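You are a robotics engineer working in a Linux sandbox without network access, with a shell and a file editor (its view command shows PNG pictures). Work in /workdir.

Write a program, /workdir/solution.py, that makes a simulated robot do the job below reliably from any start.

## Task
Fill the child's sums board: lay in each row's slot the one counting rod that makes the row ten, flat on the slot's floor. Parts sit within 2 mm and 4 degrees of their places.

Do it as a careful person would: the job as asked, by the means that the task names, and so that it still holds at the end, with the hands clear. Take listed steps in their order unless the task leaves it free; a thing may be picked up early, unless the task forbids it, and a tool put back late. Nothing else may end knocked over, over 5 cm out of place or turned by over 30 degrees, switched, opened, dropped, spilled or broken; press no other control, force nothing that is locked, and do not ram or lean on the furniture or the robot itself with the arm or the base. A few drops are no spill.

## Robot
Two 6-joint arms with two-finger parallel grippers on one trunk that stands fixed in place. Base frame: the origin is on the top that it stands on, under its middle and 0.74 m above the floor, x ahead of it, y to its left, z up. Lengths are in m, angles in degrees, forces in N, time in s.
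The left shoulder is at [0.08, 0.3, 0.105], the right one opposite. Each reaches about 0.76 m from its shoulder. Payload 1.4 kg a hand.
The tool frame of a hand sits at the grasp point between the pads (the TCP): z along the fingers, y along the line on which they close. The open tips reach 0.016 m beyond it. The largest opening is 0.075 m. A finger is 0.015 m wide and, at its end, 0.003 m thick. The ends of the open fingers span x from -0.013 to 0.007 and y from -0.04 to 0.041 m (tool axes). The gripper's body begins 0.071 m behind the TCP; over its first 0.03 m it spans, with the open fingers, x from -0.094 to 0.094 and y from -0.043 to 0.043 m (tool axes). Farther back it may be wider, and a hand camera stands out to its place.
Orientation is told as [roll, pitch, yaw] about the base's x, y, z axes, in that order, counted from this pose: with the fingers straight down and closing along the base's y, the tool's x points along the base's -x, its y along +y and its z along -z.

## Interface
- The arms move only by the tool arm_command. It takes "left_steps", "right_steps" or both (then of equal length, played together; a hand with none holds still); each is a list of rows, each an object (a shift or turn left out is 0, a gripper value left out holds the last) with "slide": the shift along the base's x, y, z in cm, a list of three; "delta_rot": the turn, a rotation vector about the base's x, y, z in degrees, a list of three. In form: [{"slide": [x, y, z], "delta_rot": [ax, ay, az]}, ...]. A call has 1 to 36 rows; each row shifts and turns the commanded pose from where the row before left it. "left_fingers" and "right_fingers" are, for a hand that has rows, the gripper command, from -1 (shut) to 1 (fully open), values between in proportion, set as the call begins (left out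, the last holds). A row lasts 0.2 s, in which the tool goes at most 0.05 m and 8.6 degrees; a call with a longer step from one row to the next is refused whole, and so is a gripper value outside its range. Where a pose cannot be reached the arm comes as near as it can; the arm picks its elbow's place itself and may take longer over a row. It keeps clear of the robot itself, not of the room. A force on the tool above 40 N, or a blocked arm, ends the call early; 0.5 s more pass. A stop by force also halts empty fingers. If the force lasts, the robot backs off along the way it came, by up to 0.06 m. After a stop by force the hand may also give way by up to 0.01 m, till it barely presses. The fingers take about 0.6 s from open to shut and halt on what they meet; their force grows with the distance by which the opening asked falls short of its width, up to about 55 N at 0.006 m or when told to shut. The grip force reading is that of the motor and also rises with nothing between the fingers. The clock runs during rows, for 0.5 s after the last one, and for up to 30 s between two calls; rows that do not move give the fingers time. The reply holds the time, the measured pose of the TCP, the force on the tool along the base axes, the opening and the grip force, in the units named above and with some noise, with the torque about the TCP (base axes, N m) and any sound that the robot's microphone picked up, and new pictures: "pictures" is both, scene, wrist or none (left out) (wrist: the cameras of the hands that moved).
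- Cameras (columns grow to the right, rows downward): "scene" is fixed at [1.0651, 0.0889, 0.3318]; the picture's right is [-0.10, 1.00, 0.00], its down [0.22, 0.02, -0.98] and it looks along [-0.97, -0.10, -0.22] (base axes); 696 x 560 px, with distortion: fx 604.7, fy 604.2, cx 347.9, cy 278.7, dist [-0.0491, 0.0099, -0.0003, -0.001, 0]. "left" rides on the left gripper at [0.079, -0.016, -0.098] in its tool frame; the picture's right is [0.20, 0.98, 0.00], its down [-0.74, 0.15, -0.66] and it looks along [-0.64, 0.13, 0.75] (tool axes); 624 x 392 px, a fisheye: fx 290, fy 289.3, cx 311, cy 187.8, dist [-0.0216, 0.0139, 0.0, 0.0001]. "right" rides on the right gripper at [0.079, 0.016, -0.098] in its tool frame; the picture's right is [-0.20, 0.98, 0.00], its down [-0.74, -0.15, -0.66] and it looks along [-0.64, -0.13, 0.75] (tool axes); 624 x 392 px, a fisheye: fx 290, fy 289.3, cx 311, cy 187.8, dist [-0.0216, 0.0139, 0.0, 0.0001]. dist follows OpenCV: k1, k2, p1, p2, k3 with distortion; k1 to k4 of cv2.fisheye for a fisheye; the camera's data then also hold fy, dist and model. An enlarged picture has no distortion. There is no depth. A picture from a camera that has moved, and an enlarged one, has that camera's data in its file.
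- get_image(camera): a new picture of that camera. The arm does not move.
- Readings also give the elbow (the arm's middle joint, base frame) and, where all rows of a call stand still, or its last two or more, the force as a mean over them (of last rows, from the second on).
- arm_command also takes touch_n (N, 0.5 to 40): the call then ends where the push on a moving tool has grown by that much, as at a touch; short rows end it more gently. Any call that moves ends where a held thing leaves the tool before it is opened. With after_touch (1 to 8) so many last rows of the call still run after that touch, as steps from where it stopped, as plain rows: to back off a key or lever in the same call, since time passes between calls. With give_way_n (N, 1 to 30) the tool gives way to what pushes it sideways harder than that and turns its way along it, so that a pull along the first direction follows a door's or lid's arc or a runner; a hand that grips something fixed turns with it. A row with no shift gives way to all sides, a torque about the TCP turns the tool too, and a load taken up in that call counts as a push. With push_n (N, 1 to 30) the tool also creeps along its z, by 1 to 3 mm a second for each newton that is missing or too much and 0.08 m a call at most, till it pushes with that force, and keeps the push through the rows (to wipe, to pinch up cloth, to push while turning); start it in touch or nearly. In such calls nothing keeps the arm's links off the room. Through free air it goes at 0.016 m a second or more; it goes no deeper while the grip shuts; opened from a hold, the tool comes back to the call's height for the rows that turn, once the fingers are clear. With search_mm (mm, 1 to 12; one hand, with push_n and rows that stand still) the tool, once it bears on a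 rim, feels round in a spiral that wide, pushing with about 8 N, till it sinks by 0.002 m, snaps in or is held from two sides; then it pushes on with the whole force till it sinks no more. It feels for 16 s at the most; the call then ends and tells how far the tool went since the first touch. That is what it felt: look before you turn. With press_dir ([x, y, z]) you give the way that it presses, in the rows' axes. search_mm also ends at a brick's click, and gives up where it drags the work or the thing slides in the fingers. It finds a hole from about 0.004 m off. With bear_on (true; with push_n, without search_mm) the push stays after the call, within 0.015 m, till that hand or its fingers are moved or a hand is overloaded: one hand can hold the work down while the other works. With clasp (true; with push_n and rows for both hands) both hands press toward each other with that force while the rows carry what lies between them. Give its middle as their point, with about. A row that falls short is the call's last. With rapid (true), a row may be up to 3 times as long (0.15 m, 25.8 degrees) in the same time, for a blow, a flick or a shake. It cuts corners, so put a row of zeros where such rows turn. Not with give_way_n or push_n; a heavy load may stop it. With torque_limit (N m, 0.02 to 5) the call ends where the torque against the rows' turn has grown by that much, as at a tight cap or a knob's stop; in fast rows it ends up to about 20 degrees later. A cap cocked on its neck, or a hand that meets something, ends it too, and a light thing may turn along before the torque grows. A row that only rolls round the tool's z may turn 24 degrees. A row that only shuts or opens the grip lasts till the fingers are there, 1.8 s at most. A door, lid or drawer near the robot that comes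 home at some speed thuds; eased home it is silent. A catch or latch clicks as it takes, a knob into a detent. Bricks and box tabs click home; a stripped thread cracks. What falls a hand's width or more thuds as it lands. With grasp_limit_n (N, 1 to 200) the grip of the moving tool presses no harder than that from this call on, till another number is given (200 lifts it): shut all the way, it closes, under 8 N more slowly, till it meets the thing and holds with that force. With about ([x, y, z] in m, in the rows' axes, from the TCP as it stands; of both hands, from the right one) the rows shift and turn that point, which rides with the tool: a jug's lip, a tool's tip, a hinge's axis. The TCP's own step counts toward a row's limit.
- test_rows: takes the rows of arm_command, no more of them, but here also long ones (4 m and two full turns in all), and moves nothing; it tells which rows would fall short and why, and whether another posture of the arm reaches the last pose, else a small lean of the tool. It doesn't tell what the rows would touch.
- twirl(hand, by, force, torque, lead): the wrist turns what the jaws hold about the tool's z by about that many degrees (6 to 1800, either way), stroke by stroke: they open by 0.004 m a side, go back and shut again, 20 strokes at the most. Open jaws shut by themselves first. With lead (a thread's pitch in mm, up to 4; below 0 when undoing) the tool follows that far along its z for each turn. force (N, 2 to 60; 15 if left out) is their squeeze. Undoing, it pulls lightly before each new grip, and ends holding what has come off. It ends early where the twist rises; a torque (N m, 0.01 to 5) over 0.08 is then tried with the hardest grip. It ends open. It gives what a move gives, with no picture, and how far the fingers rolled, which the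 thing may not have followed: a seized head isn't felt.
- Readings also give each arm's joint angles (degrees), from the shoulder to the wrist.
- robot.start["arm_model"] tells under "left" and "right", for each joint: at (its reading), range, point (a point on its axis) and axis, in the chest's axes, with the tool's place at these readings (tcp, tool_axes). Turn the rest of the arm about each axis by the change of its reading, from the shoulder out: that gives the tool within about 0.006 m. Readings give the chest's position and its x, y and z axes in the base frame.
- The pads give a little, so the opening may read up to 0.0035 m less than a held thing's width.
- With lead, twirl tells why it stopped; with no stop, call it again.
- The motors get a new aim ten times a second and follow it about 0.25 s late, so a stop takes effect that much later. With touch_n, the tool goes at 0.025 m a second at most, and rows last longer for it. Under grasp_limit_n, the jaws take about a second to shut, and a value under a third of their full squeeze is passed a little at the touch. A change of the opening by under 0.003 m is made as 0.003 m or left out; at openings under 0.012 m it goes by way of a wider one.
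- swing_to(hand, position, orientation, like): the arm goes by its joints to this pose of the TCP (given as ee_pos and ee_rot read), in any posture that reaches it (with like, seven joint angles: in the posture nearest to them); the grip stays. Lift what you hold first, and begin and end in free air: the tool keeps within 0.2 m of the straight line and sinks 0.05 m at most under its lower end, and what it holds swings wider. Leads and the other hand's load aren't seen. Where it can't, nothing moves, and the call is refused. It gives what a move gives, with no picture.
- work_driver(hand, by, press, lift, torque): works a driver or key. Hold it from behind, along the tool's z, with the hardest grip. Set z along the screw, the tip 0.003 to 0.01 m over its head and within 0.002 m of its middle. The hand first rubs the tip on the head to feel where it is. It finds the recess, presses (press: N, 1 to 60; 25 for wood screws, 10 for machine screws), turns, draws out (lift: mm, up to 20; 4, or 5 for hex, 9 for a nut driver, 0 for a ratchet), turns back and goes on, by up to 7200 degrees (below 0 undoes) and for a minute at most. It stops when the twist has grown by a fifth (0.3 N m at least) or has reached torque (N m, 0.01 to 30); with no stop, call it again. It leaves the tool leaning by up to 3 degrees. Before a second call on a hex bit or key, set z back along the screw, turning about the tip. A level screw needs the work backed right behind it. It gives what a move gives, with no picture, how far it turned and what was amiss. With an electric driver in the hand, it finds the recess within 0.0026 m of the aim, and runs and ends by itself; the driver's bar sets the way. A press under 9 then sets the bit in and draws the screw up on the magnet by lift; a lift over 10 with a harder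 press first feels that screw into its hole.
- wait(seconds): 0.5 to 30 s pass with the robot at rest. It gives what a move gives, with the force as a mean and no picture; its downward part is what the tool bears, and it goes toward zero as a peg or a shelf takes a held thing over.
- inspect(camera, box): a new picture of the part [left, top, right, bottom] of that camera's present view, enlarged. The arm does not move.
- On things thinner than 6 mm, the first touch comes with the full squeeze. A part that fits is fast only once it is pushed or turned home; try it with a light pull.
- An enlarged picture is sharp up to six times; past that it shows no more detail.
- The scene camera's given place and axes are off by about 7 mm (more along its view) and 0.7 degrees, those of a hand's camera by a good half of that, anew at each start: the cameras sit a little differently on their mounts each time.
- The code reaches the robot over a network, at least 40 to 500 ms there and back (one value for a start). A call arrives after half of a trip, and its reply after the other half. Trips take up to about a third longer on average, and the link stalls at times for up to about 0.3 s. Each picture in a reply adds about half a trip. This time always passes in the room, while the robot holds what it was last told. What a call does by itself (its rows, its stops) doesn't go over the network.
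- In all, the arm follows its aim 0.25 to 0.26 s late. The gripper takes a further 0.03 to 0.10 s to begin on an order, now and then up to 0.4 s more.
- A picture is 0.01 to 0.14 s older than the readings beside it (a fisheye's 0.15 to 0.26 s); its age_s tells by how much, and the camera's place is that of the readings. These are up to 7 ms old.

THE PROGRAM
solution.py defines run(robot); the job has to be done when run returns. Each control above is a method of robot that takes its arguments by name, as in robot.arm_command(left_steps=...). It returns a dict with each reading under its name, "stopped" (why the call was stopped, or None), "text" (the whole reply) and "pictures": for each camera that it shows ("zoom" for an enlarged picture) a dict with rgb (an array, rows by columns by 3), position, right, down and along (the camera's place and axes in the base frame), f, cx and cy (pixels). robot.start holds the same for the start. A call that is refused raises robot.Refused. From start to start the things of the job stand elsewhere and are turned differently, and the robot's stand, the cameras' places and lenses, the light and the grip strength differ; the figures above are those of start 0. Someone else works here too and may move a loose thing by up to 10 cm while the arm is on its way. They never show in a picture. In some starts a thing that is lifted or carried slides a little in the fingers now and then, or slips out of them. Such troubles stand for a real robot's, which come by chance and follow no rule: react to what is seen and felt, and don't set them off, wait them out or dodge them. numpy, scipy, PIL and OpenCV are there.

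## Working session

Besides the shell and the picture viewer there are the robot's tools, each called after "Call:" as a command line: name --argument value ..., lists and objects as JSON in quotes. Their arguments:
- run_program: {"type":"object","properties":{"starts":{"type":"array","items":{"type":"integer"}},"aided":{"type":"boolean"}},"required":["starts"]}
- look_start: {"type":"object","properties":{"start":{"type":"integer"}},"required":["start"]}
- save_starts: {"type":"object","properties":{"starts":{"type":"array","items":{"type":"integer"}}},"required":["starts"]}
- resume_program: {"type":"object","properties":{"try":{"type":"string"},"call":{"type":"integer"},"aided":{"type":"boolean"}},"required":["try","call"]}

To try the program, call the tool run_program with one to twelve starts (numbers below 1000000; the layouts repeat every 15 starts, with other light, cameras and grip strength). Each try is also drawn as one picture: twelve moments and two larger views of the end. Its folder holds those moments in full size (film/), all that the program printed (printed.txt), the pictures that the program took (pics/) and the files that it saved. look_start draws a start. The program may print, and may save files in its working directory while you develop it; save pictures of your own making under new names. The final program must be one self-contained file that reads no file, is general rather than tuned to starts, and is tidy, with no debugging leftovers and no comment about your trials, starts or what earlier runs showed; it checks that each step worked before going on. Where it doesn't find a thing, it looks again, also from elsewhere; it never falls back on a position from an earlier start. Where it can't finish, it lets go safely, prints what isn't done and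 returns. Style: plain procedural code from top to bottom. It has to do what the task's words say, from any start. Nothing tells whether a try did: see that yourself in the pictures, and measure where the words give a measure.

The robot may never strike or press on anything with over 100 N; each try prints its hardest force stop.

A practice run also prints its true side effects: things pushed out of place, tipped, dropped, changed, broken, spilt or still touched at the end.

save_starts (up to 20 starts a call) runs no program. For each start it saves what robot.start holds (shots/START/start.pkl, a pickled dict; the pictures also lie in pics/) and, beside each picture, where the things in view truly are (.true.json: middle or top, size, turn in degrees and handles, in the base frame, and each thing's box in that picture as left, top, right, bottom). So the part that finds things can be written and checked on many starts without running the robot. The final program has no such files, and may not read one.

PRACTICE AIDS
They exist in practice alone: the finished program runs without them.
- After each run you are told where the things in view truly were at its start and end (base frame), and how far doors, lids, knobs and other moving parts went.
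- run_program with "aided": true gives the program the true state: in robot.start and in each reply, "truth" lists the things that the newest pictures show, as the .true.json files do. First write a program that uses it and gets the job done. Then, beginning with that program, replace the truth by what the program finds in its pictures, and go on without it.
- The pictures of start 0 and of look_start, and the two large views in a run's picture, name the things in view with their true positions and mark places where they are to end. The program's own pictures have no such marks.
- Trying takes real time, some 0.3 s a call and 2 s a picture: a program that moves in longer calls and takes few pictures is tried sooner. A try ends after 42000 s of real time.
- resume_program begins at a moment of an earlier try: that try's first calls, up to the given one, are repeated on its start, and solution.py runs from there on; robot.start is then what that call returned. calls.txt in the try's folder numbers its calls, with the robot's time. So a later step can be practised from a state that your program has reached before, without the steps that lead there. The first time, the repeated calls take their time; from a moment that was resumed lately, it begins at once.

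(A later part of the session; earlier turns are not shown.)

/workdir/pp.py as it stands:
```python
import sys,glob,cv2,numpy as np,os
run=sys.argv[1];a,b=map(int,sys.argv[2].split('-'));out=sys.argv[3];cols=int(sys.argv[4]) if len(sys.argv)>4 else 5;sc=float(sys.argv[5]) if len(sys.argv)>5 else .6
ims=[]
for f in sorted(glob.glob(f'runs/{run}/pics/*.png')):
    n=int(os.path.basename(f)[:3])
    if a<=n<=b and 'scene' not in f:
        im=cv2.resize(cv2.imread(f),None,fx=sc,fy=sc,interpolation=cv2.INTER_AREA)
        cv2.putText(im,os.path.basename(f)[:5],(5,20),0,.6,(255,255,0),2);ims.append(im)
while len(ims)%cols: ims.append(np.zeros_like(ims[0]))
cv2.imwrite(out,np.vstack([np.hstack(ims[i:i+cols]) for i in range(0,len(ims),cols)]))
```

View /workdir/v/s66a.png

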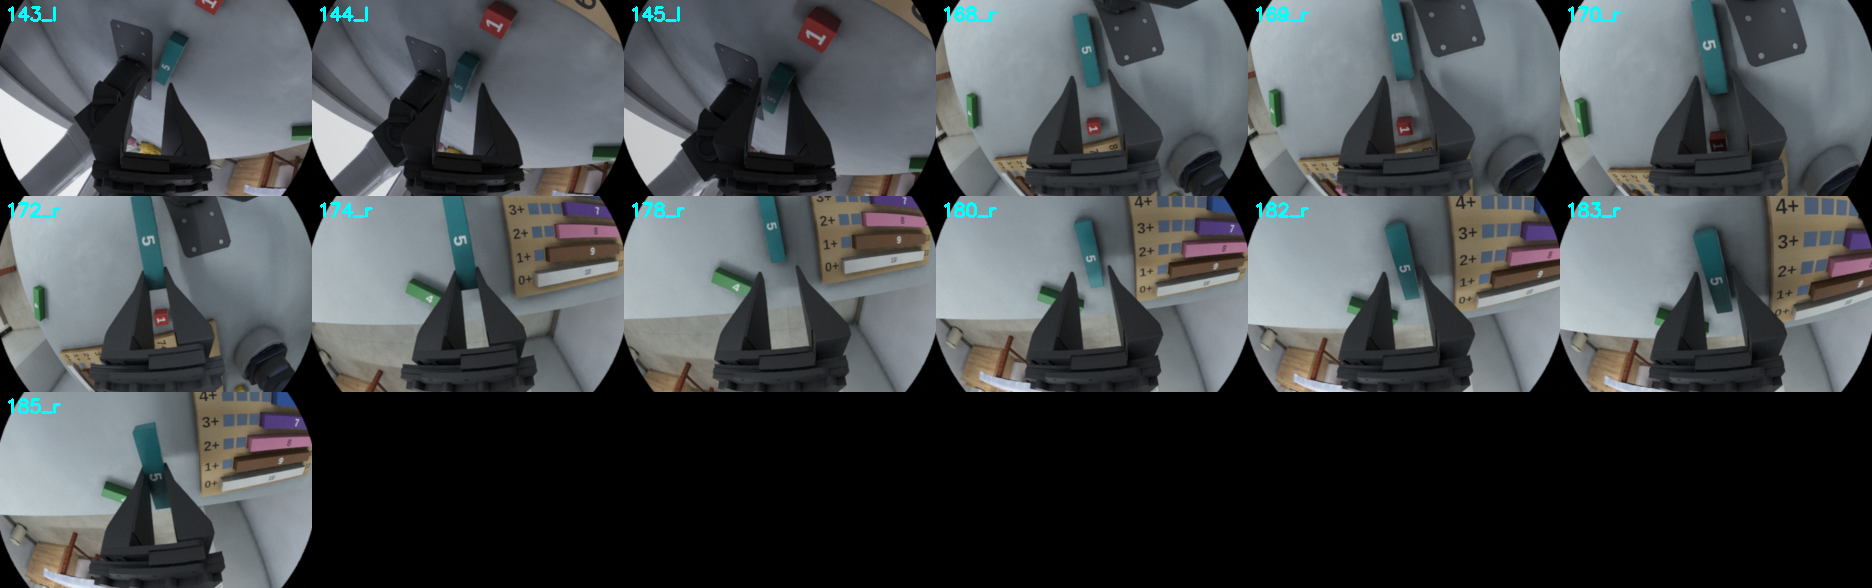

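View /workdir/v/s68a.png

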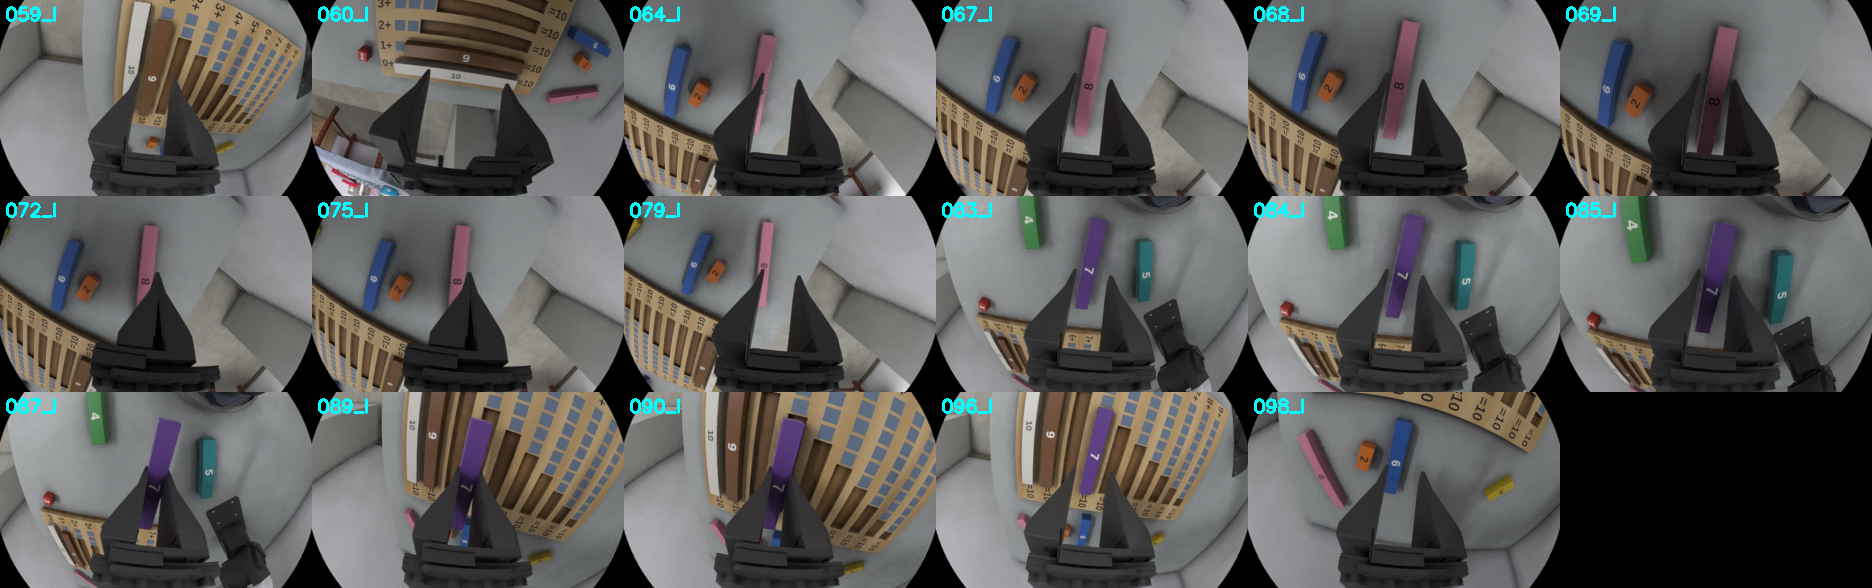

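View /workdir/v/all76.png

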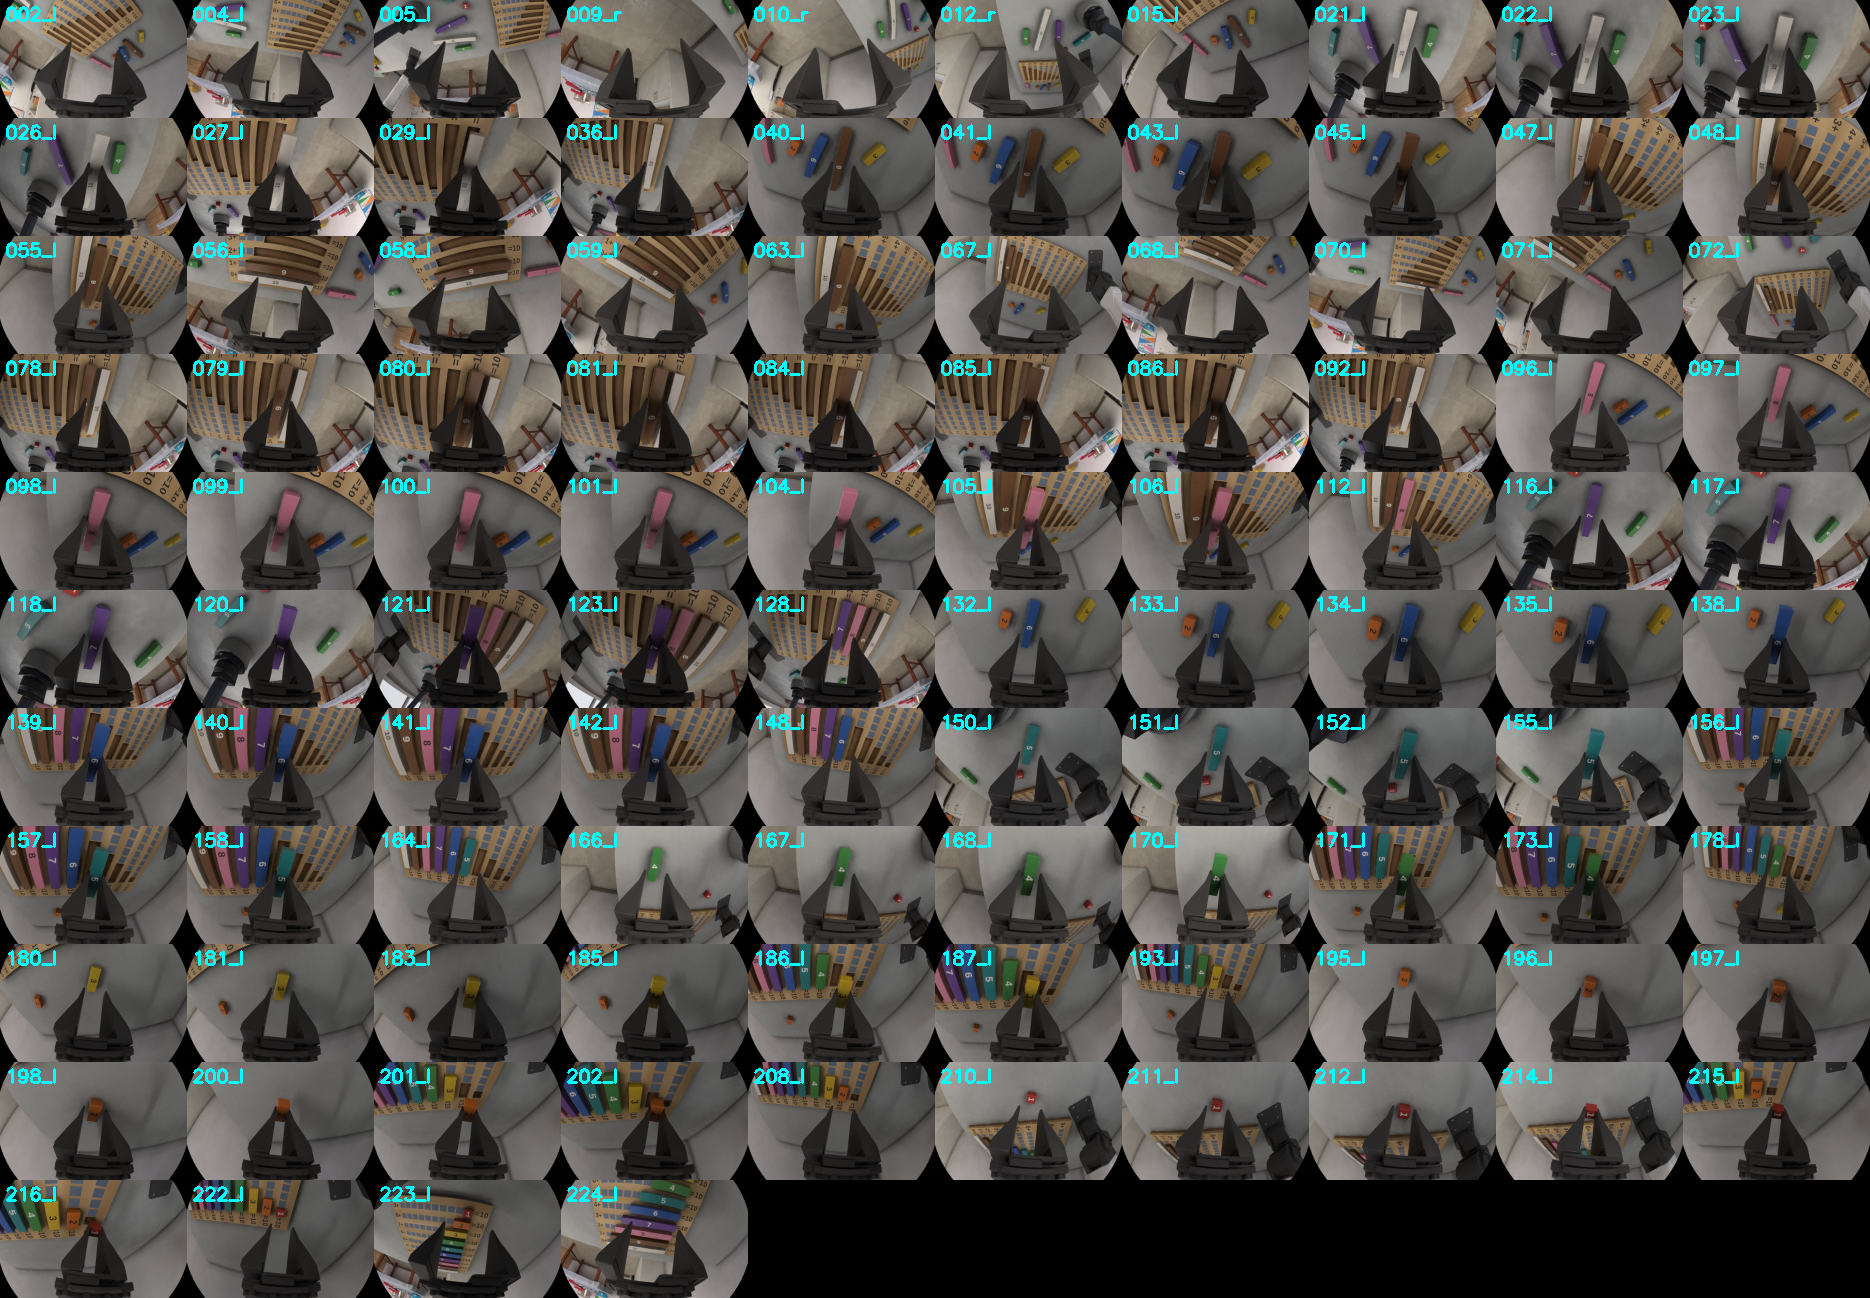

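View /workdir/v/all74.png

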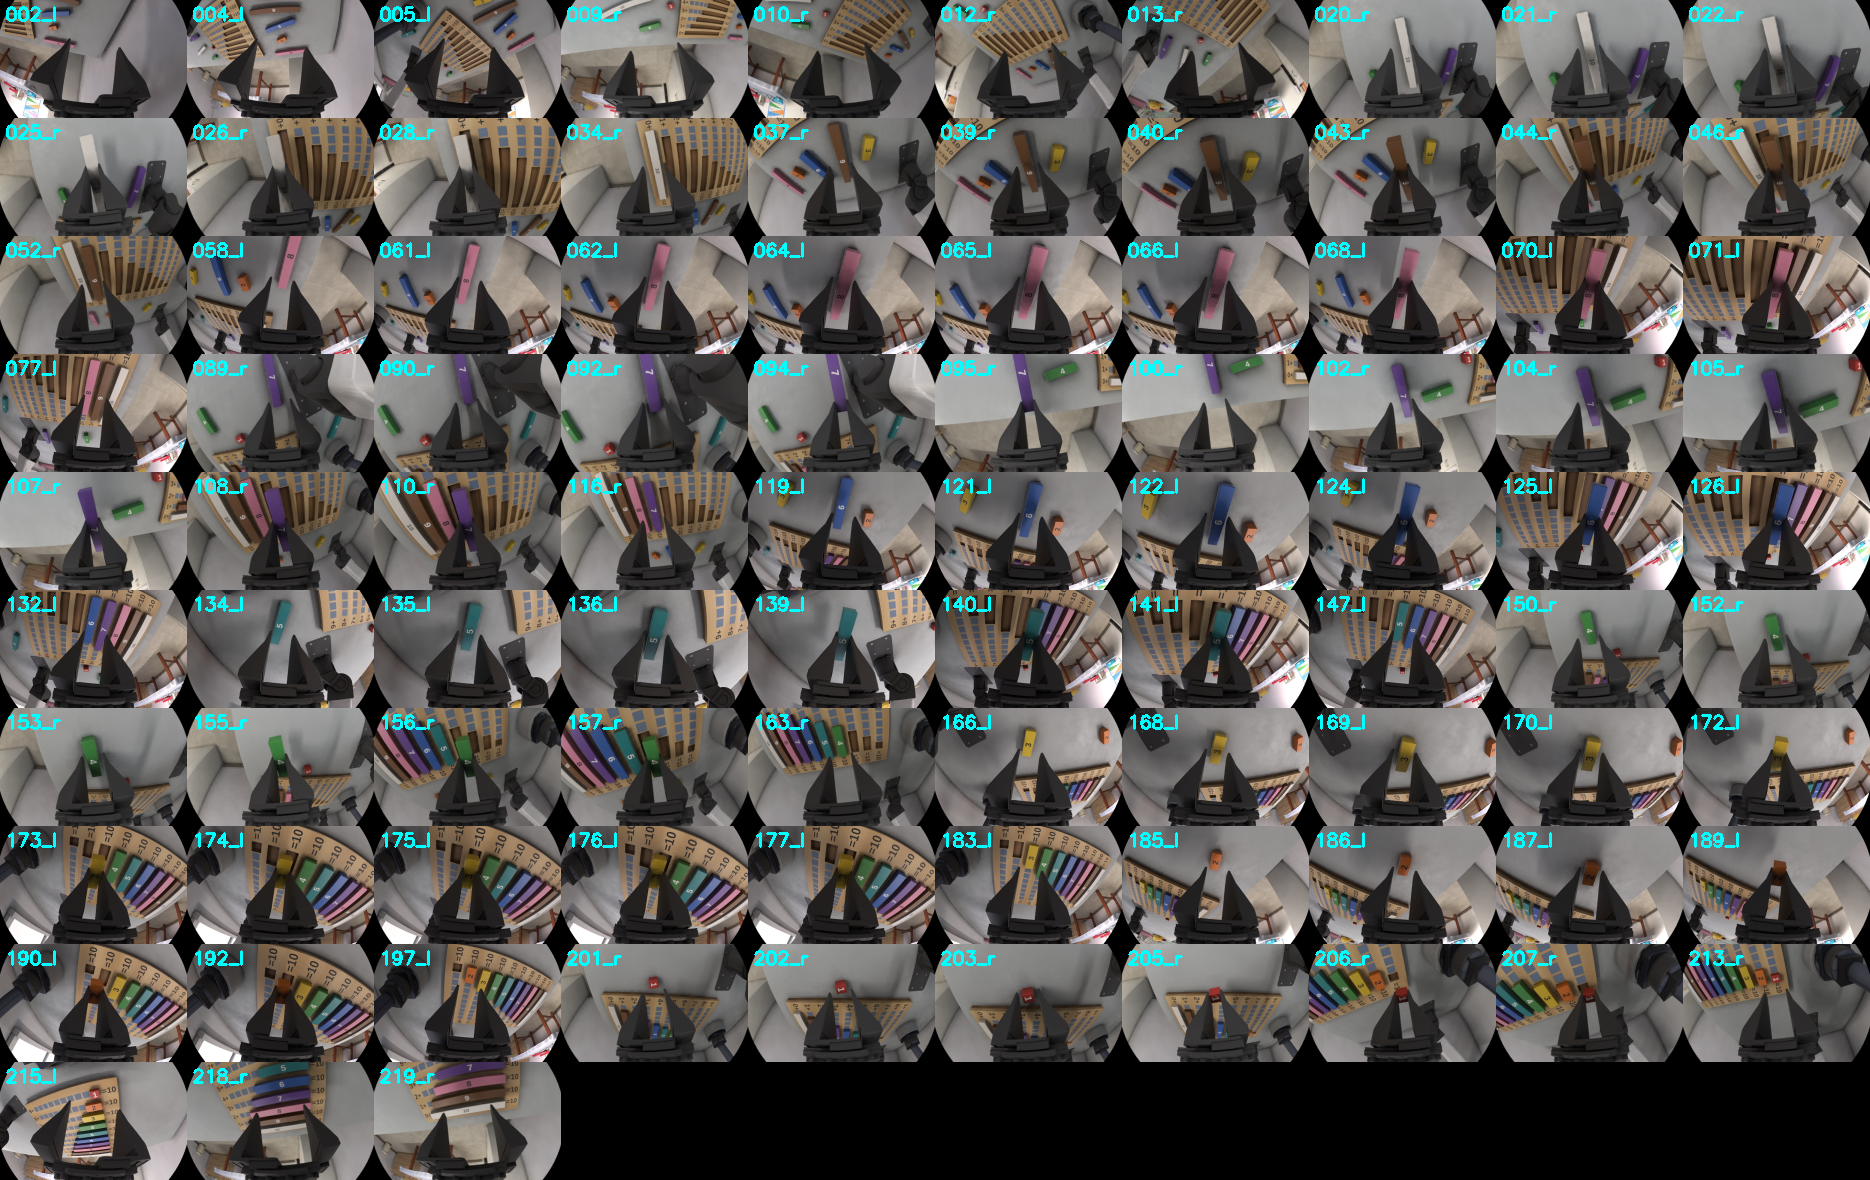

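```bash
cd /workdir && cat ev.py | head -60; sed -n 1,80p src/a_head.py; cat v/fz2.txt
```

```text
"""events of runs in short; with the true pose of each dropped rod"""
from lib import *
import re
for run in sys.argv[1:]:
  for d in sorted(glob.glob(f'runs/{run}')):
    run=d[5:];L=log_of(run);print('=====',run);out=[]
    def tr(k,n):
        for i in range(n,min(len(L),n+30)):
            r=L[i][2]
            if r and r['pictures']:
                T={t['name'].split()[0]:t for t in r.get('truth',[])}
                if NAMES[k] in T and 'sums' in T:
                    t,b=T[NAMES[k]],T['sums'];p=apply(inverse(flat_pose(*b['centre'][:2],b['yaw'])),t['centre'])*1e3
                    return f"[{p[0]:.0f},{p[1]:.0f},{p[2]:.0f} y{wrap(t['yaw']-b['yaw']):.0f} t{t['tilt']}]"
        return ''
    for l in open(d+'/notes.txt'):
        l=l.strip()
        if l.startswith('ROD'):
            m=re.match(r"ROD (\d+) (#\d+) t \S* ?(.*)",l);g=m[3]
            mm_=re.match(r"\('(\w)\w+', (\S+), 'turn', .*'pitch', (\S+), 'roll', (\S+), 'reach', (\S+), 'open', (\S+), (.*)\)",g)
            out.append(f"\n{m[1]}{m[2]} "+(f"{mm_[1]} c{mm_[2]} p{mm_[3]} r{mm_[4]} x{mm_[5]}"+(' SHIFT' if mm_[7]=='None' else '') if mm_ else 'NO GRIP'))
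        elif 'INJECTED' in l:
            m=re.search(r'(\d+) #(\d+)',l);out.append('DROP'+tr(int(m[1]),int(m[2])));last=int(m[1])
        elif 'left the tool' in l: out.append('SLIP'+re.search(r'#\d+',l)[0]+tr(int(out[[i for i,o in enumerate(out) if o[0]=='\n'][-1]].split('#')[0]),int(re.search(r'#(\d+)',l)[1])))
        elif 'inspect_slots' in l: out.append('ns'+l.split()[3]+l.split()[4])
        elif ('line_up failed' in l or 'set_down' in l and ('True' in l or 'moved' in l)) and any(o[:4] in('DROP','SLIP') for o in out[-1:]): pass
        elif '!!' in l or l.startswith(('find','END','Trace','board')): out.append(l.replace('!! ','')[:90]+';')
        elif l.startswith('seated'): out.append('OK')
        elif l.startswith('glide'): out.append('g')
        elif l.startswith('??'): out.append('?')
    t=' '.join(out);t=re.sub(r'ns\d+#\d+ ','',t);t=re.sub(r'\.0\b','',t);t=re.sub(r'follow #\d+ \d+ moved set_down; set_down \d+ #\d+ True;','sd',t);t=re.sub(r'; NOT TAKEN \d+ #\d+ False;','',t).split('\n')
    print('\n'.join(x for x in t if not re.fullmatch(r'\S+ \w c\S+ p\S+ r\S+ x\S+( g){0,4} OK ?',x)))
    lib_logs=__import__('lib')._LOGS;lib_logs.clear()
"""Fill the sums board: lay the counting rod of length 10 - n in the slot of row n.

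The hand cameras find the board and the rods, and each picture of the board also calibrates the arm.
A rod is dipped corner first into its slot, slid to the walls, rolled flat and checked in a picture.
"""
from itertools import product
from types import SimpleNamespace as Record

import cv2
import numpy as np
from scipy import ndimage
from scipy.spatial.transform import Rotation

# The job's things, in metres. The board's frame lies on the table under its middle, with x along
# the rows toward "=10". A rod's frame lies at its middle, with x along it.
UNIT = 0.018
ROW_PITCH = 0.030
BOARD_HALF = (0.124, 0.160)
BOARD_TOP = 0.016
SLOT_FLOOR = 0.009
SLOT_END = 0.084
SLOT_PLAY = 0.0004
FIRST_SQUARE = -0.0875
SQUARE_HALF = 0.0072
SQUARE_TOP = BOARD_TOP + 0.0006
NUMERAL_HALF = 0.004

# The job's own part of the table, in the board's frame.
WORK_HALF_WIDTH = 0.40
WORK_FRONT = -0.21
WORK_BACK = 0.34

# The rods by size, and their colours as chroma() gives them; then those of wood and of the squares.
NAMES = dict(enumerate("red orange yellow green teal blue purple pink brown white".split(), 1))
WHITE = 10
DARK_NUMERALS = (2, 3, 8, 10)
TINTS = {1: (0.75, -0.03), 2: (0.57, -0.68), 3: (0.17, -1.05), 4: (-0.6, -0.55), 5: (-0.78, 0.03),
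         6: (-0.42, 0.52), 7: (0.32, 0.6), 8: (0.43, 0.16), 9: (0.32, -0.24), 10: (0.02, -0.02)}
OTHER_TINTS = [(0.16, -0.29), (0.24, -0.36), (-0.12, 0.15)]

# The arms, in degrees and metres; their stiffness is in N m a degree.
JOINTS = [0, 1, 3, 4, 5, 6]
DEAD_BAND = np.array([0.42, 0.9, 0.6, 0.8, 0.5, 0.55])
BACKLASH = np.array([0.22, 0.1, 0.1, 0.1, 0.1, 0.1])
STIFFNESS = np.radians([80, 80, 80, 10, 10, 10])
FULL_OPENING = 0.075
TIP_REACH = 0.016
PARK = np.array([0.0, -15, 55, 85, 90, 0])
LOOK = np.array([0.0, -10, 95, 85, 90, 0])
BASE_HALF = np.array([0.035, 0.1, 0.07])
READ_AS_ZERO = np.diag([-1.0, 1.0, -1.0])
FINGERS_DOWN = np.diag([1.0, -1.0, -1.0])

# The hand's shape in the tool's frame: balls for keeping clear, corners of the parts that its camera
# sees, and the fingers' edges, each with the direction to its inner side.
HAND_BALLS = np.array([(x, side * y, z, radius) for side in (-1, 1) for x, y, z, radius in (
    (0, 0.018, 0.012, 0.007), (-0.02, 0.022, -0.03, 0.015), (0.09, 0.02, -0.09, 0.008),
    (0, 0.03, -0.06, 0.014), (-0.04, 0.03, -0.061, 0.015), (-0.079, 0.029, -0.062, 0.017),
    (-0.026, 0, -0.077, 0.043), (-0.044, 0, -0.135, 0.034))])
FINGER_PARTS = [[(x, y, z) for xs, thick, z in part for x in xs for y in (0, thick)] for part in (
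    (((-0.0075, 0.006), 0.0025, 0.016), ((-0.026, 0.006), 0.0062, -0.009)),
    (((-0.026, 0.006), 0.0062, -0.009), ((-0.052, 0.006), 0.022, -0.044), ((-0.094, 0.006), 0.024, -0.062)))]
FINGER_LINES = (((-0.0105, 0.0003, 0.012), (-0.0353, 0.0003, -0.022), (1, 0, 0)),
                ((0.006, 0.0028, 0.014), (0.006, 0.0052, 0.0), (0, -1, 0)),
                ((0.006, 0.0065, -0.010), (0.006, 0.0129, -0.026), (0, -1, 0)),
                ((0.005, 0.0003, 0.016), (-0.003, 0.0003, 0.016), (0, 0, -1)))
GRIPPER_BODY = [(x, y, z) for x in (-0.094, 0.002) for y in (-0.046, 0.046) for z in (-0.062, -0.1)]

# Taking a rod: the grips to choose from, and how often to try.
PICK_OPENING = 0.032
TIGHT_OPENING = 0.026
MAX_REACH = 0.055
PITCHES = (0, -8, 8, -16, 16, -24, 24)
STEEP_PITCHES = (-40, 40, -58, 58, -66, 66, -74, 74)
ROLLS = (0, -8, 8, -16, 16, -24, 24)
MOST_LEAN = 35
HOVER = 0.045
TRIES_IN_A_ROW = 6
NUMERAL_TRIES = 14
MOST_TRIES = 30
200 45 replayed 0 calls 1760 wild 0.1 time 0 
```

Call:
run_program --starts '[78,79,80]'

```text
start 78: the program ran to its end; ended at 509 s after 163 calls; force stops 0; side effects: none; picture: runs/024_start78/film.png
truly, at the start (base frame, m): sums board middle [0.312, 0.198, 0.008], turned 56.0 degrees; red counting rod middle [0.215, 0.04, 0.009], turned 77.0 degrees; orange counting rod middle [0.474, 0.337, 0.009], turned 60.0 degrees; yellow counting rod middle [0.347, 0.446, 0.009], turned 32.0 degrees; green counting rod middle [0.278, -0.049, 0.009], turned 53.0 degrees; teal counting rod middle [0.044, 0.156, 0.009], turned 13.0 degrees; blue counting rod middle [0.45, 0.381, 0.009], turned 46.0 degrees; purple counting rod middle [0.114, 0.063, 0.009], turned 44.0 degrees; pink counting rod middle [0.581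, 0.277, 0.009], turned 72.0 degrees; brown counting rod middle [0.453, 0.455, 0.009], turned 46.0 degrees; white counting rod middle [0.125, -0.044, 0.009], turned 30.0 degrees
truly, at the end (base frame, m): sums board middle [0.304, 0.2, 0.008], turned 56.0 degrees; red counting rod middle [0.234, 0.338, 0.018], turned -124.0 degrees; orange counting rod middle [0.254, 0.313, 0.018], turned 56.0 degrees; yellow counting rod middle [0.273, 0.289, 0.018], turned 56.0 degrees; green counting rod middle [0.294, 0.265, 0.018], turned 56.0 degrees; teal counting rod middle [0.314, 0.241, 0.018], turned 56.0 degrees; blue counting rod middle [0.333, 0.216, 0.018], turned 56.0 degrees; purple counting rod middle [0.353, 0.192, 0.018], turned 56.0 degrees; pink counting rod middle [0.373, 0.169, 0.018], turned 57.0 degrees; brown counting rod middle [0.393, 0.144, 0.018], turned 56.0 degrees; white counting rod middle [0.413, 0.12, 0.018], turned 56.0 degrees
All ten rods were seen lying in their slots.

start 79: the program ran to its end; ended at 477 s after 160 calls; force stops 0; side effects: none; picture: runs/024_start79/film.png
truly, at the start (base frame, m): sums board middle [0.322, 0.301, 0.008], turned 75.0 degrees; red counting rod middle [0.344, 0.141, 0.009], turned 81.0 degrees; orange counting rod middle [0.423, 0.535, 0.009], turned 69.0 degrees; yellow counting rod middle [0.186, 0.525, 0.009], turned 63.0 degrees; green counting rod middle [0.353, 0.039, 0.009], turned 69.0 degrees; teal counting rod middle [0.085, 0.114, 0.009], turned 80.0 degrees; blue counting rod middle [0.372, 0.506, 0.009], turned 69.0 degrees; purple counting rod middle [0.207, 0.086, 0.009], turned 71.0 degrees; pink counting rod middle [0.524, 0.485, 0.009], turned 77.0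 degrees; brown counting rod middle [0.319, 0.579, 0.009], turned 66.0 degrees; white counting rod middle [0.27, 0.003, 0.009], turned 63.0 degrees
truly, at the end (base frame, m): sums board middle [0.318, 0.301, 0.008], turned 75.0 degrees; red counting rod middle [0.207, 0.408, 0.018], turned 75.0 degrees; orange counting rod middle [0.234, 0.391, 0.018], turned 75.0 degrees; yellow counting rod middle [0.261, 0.375, 0.018], turned 75.0 degrees; green counting rod middle [0.287, 0.358, 0.018], turned 76.0 degrees; teal counting rod middle [0.314, 0.343, 0.018], turned 75.0 degrees; blue counting rod middle [0.341, 0.326, 0.018], turned 75.0 degrees; purple counting rod middle [0.368, 0.31, 0.018], turned 75.0 degrees; pink counting rod middle [0.394, 0.293, 0.018], turned 75.0 degrees; brown counting rod middle [0.421, 0.276, 0.018], turned 75.0 degrees; white counting rod middle [0.448, 0.261, 0.018], turned 75.0 degrees
All ten rods were seen lying in their slots.

start 80: the program ran to its end; ended at 538 s after 168 calls; force stops 0; side effects: none; picture: runs/024_start80/film.png
truly, at the start (base frame, m): sums board middle [0.265, 0.077, 0.008], turned 89.0 degrees; red counting rod middle [0.156, -0.081, 0.009], turned 50.0 degrees; orange counting rod middle [0.371, 0.27, 0.009], turned 57.0 degrees; yellow counting rod middle [0.185, 0.334, 0.009], turned 90.0 degrees; green counting rod middle [0.407, -0.129, 0.009], turned 96.0 degrees; teal counting rod middle [0.093, -0.105, 0.009], turned 61.0 degrees; blue counting rod middle [0.303, 0.339, 0.009], turned 81.0 degrees; purple counting rod middle [0.206, -0.16, 0.009], turned 84.0 degrees; pink counting rod middle [0.423, 0.287, 0.009], turned 89.0 degrees; brown counting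 rod middle [0.25, 0.366, 0.009], turned 91.0 degrees; white counting rod middle [0.293, -0.221, 0.009], turned 83.0 degrees
truly, at the end (base frame, m): sums board middle [0.264, 0.079, 0.008], turned 89.0 degrees; red counting rod middle [0.13, 0.156, 0.018], turned 89.0 degrees; orange counting rod middle [0.16, 0.146, 0.018], turned 89.0 degrees; yellow counting rod middle [0.19, 0.137, 0.018], turned 89.0 degrees; green counting rod middle [0.22, 0.127, 0.018], turned 89.0 degrees; teal counting rod middle [0.249, 0.118, 0.018], turned 89.0 degrees; blue counting rod middle [0.279, 0.109, 0.018], turned 89.0 degrees; purple counting rod middle [0.31, 0.098, 0.018], turned 89.0 degrees; pink counting rod middle [0.34, 0.09, 0.018], turned 89.0 degrees; brown counting rod middle [0.369, 0.08, 0.018], turned 89.0 degrees; white counting rod middle [0.399, 0.07, 0.018], turned 89.0 degrees
All ten rods were seen lying in their slots.
```

```bash
cd /workdir && python - <<'EOF'
import numpy as np
E={78:[(.304,.2,56),(.234,.338,-124),(.254,.313,56),(.273,.289,56),(.294,.265,56),(.314,.241,56),(.333,.216,56),(.353,.192,56),(.373,.169,57),(.393,.144,56),(.413,.12,56)],
79:[(.318,.301,75),(.207,.408,75),(.234,.391,75),(.261,.375,75),(.287,.358,76),(.314,.343,75),(.341,.326,75),(.368,.31,75),(.394,.293,75),(.421,.276,75),(.448,.261,75)],
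80:[(.264,.079,89),(.13,.156,89),(.16,.146,89),(.19,.137,89),(.22,.127,89),(.249,.118,89),(.279,.109,89),(.31,.098,89),(.34,.09,89),(.369,.08,89),(.399,.07,89)]}
for s,e in E.items():
    e=np.array(e);b=e[0];a=np.radians(b[2]);R=np.array([[np.cos(a),-np.sin(a)],[np.sin(a),np.cos(a)]])
    k=np.arange(1,11);P=np.c_[.084-.009*k,(10-k-4.5)*.03]
    d=np.linalg.norm((e[1:,:2]-b[:2])@R-P,axis=1)*1e3
    print(s,np.round(d,1),'max turn',np.abs((e[1:,2]-b[2]+90)%180-90).max())
EOF
for d in runs/024_start*; do echo "$d: $(grep swing_to $d/calls.txt | awk '{printf "%s@%s ", $1,$2}')"; done
for s in 78 79 80; do python pp.py 024_start$s 1-999 v/all$s.png 10 .3; done
cmp solution.py runs/024_start78/solution.py && echo same; cat v/fz2.txt; grep -n -E "open\(|truth|pickle|import os|imwrite|start [0-9]|TODO|debug" solution.py
```

```text
78 [0.3 0.5 0.7 0.5 0.7 0.5 0.3 1.  0.4 0.6] max turn 1.0
79 [0.4 1.  0.8 1.  0.6 0.8 1.2 0.5 1.1 1.4] max turn 1.0
80 [0.5 0.8 0.3 0.8 0.7 0.6 1.4 0.9 0.2 0.7] max turn 0.0
runs/024_start78: 96@302.3 97@303.2 
runs/024_start79: 
runs/024_start80: 
same
200 45 replayed 0 calls 1760 wild 0.1 time 0 
```

View /workdir/runs/024_start80/film.png

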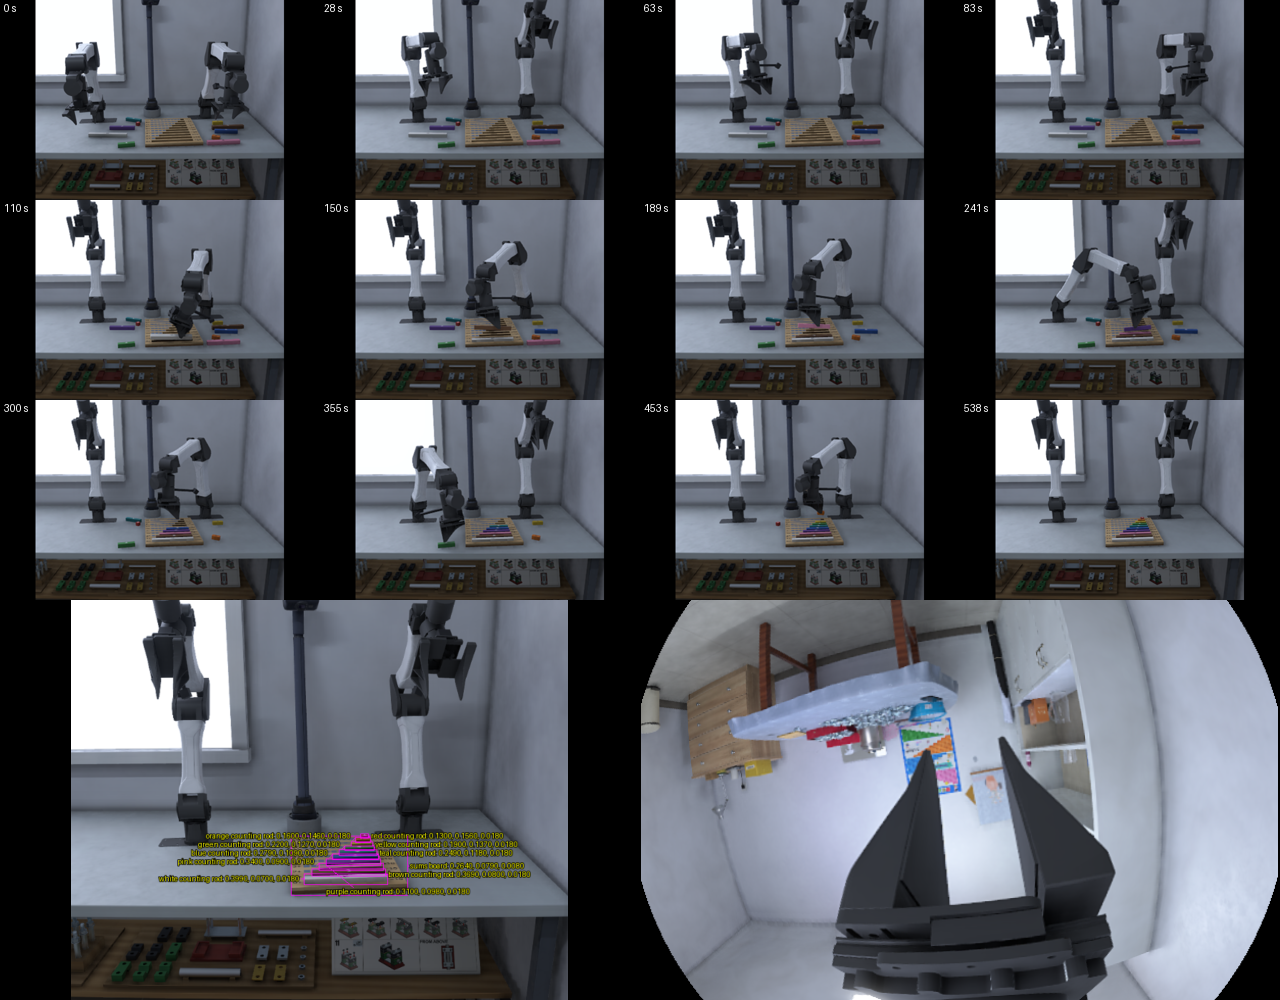

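View /workdir/v/all78.png

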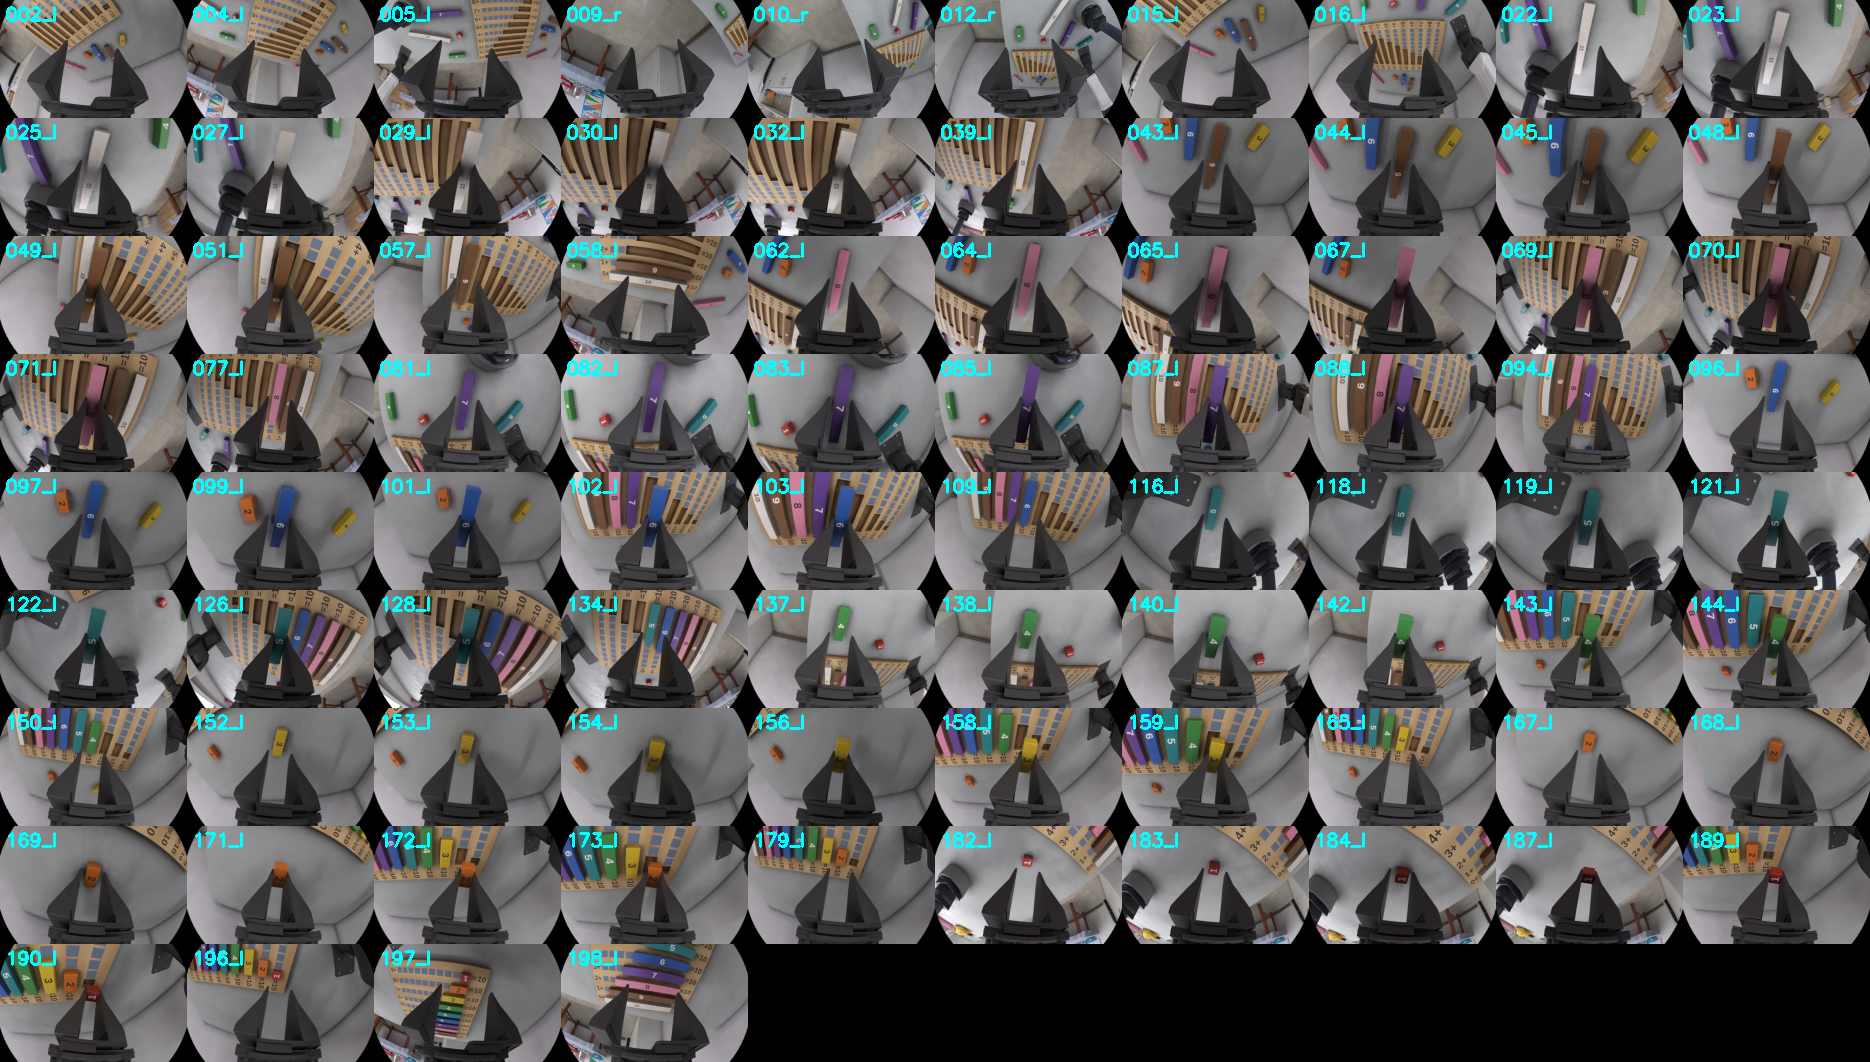

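View /workdir/v/all66.png

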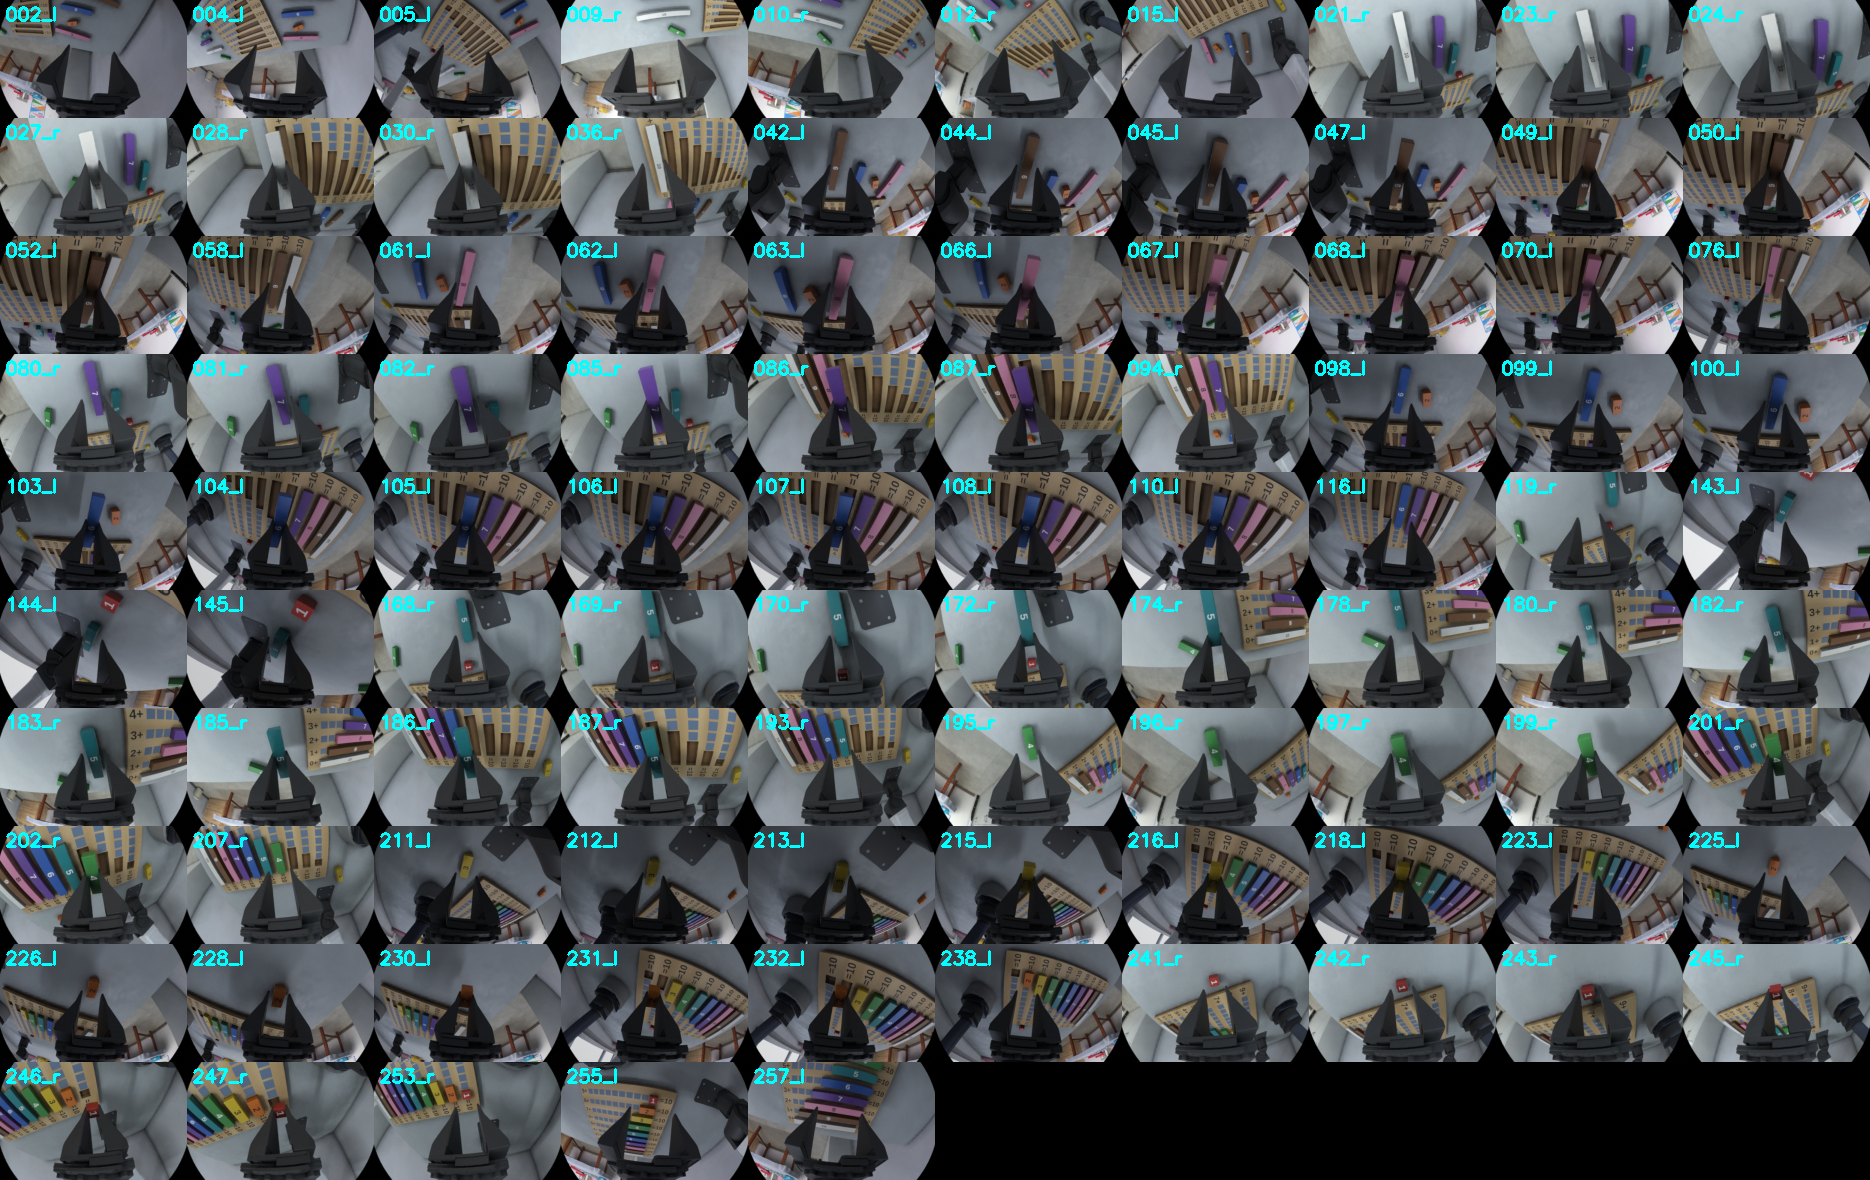

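```bash
cd /workdir && python - <<'EOF'
import glob,json,os,numpy as np
# count of low descents of a hand camera and of calls of each kind
for d in sorted(glob.glob('runs/02[34]_start*')):
    L=[l.split() for l in open(d+'/calls.txt')];t=np.array([float(l[1]) for l in L]);dt=np.diff(t,prepend=0)
    n=sum(1 for i in range(len(L)-4) if 8.0<dt[i]<9.9 and all(x[3]=='arm_command' for x in L[i:i+5]) and dt[i+2]<1.9 and dt[i+3]<1.9 and dt[i+4]<2.4)
    print(d[-2:],'arm',sum(l[3]=='arm_command' for l in L),'test',sum(l[3]=='test_rows' for l in L),'insert-like',n,'pics',len(glob.glob(d+'/pics/*.png')))
EOF
```

```text
66 arm 169 test 45 insert-like 10 pics 98
67 arm 156 test 10 insert-like 10 pics 97
68 arm 158 test 14 insert-like 10 pics 98
69 arm 251 test 24 insert-like 11 pics 152
70 arm 156 test 10 insert-like 9 pics 94
71 arm 156 test 11 insert-like 10 pics 92
72 arm 147 test 10 insert-like 10 pics 87
73 arm 151 test 10 insert-like 9 pics 92
74 arm 161 test 20 insert-like 10 pics 96
75 arm 151 test 11 insert-like 10 pics 89
76 arm 174 test 12 insert-like 11 pics 107
77 arm 141 test 10 insert-like 9 pics 87
78 arm 148 test 13 insert-like 10 pics 87
79 arm 150 test 10 insert-like 10 pics 91
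80 arm 158 test 10 insert-like 10 pics 95
```

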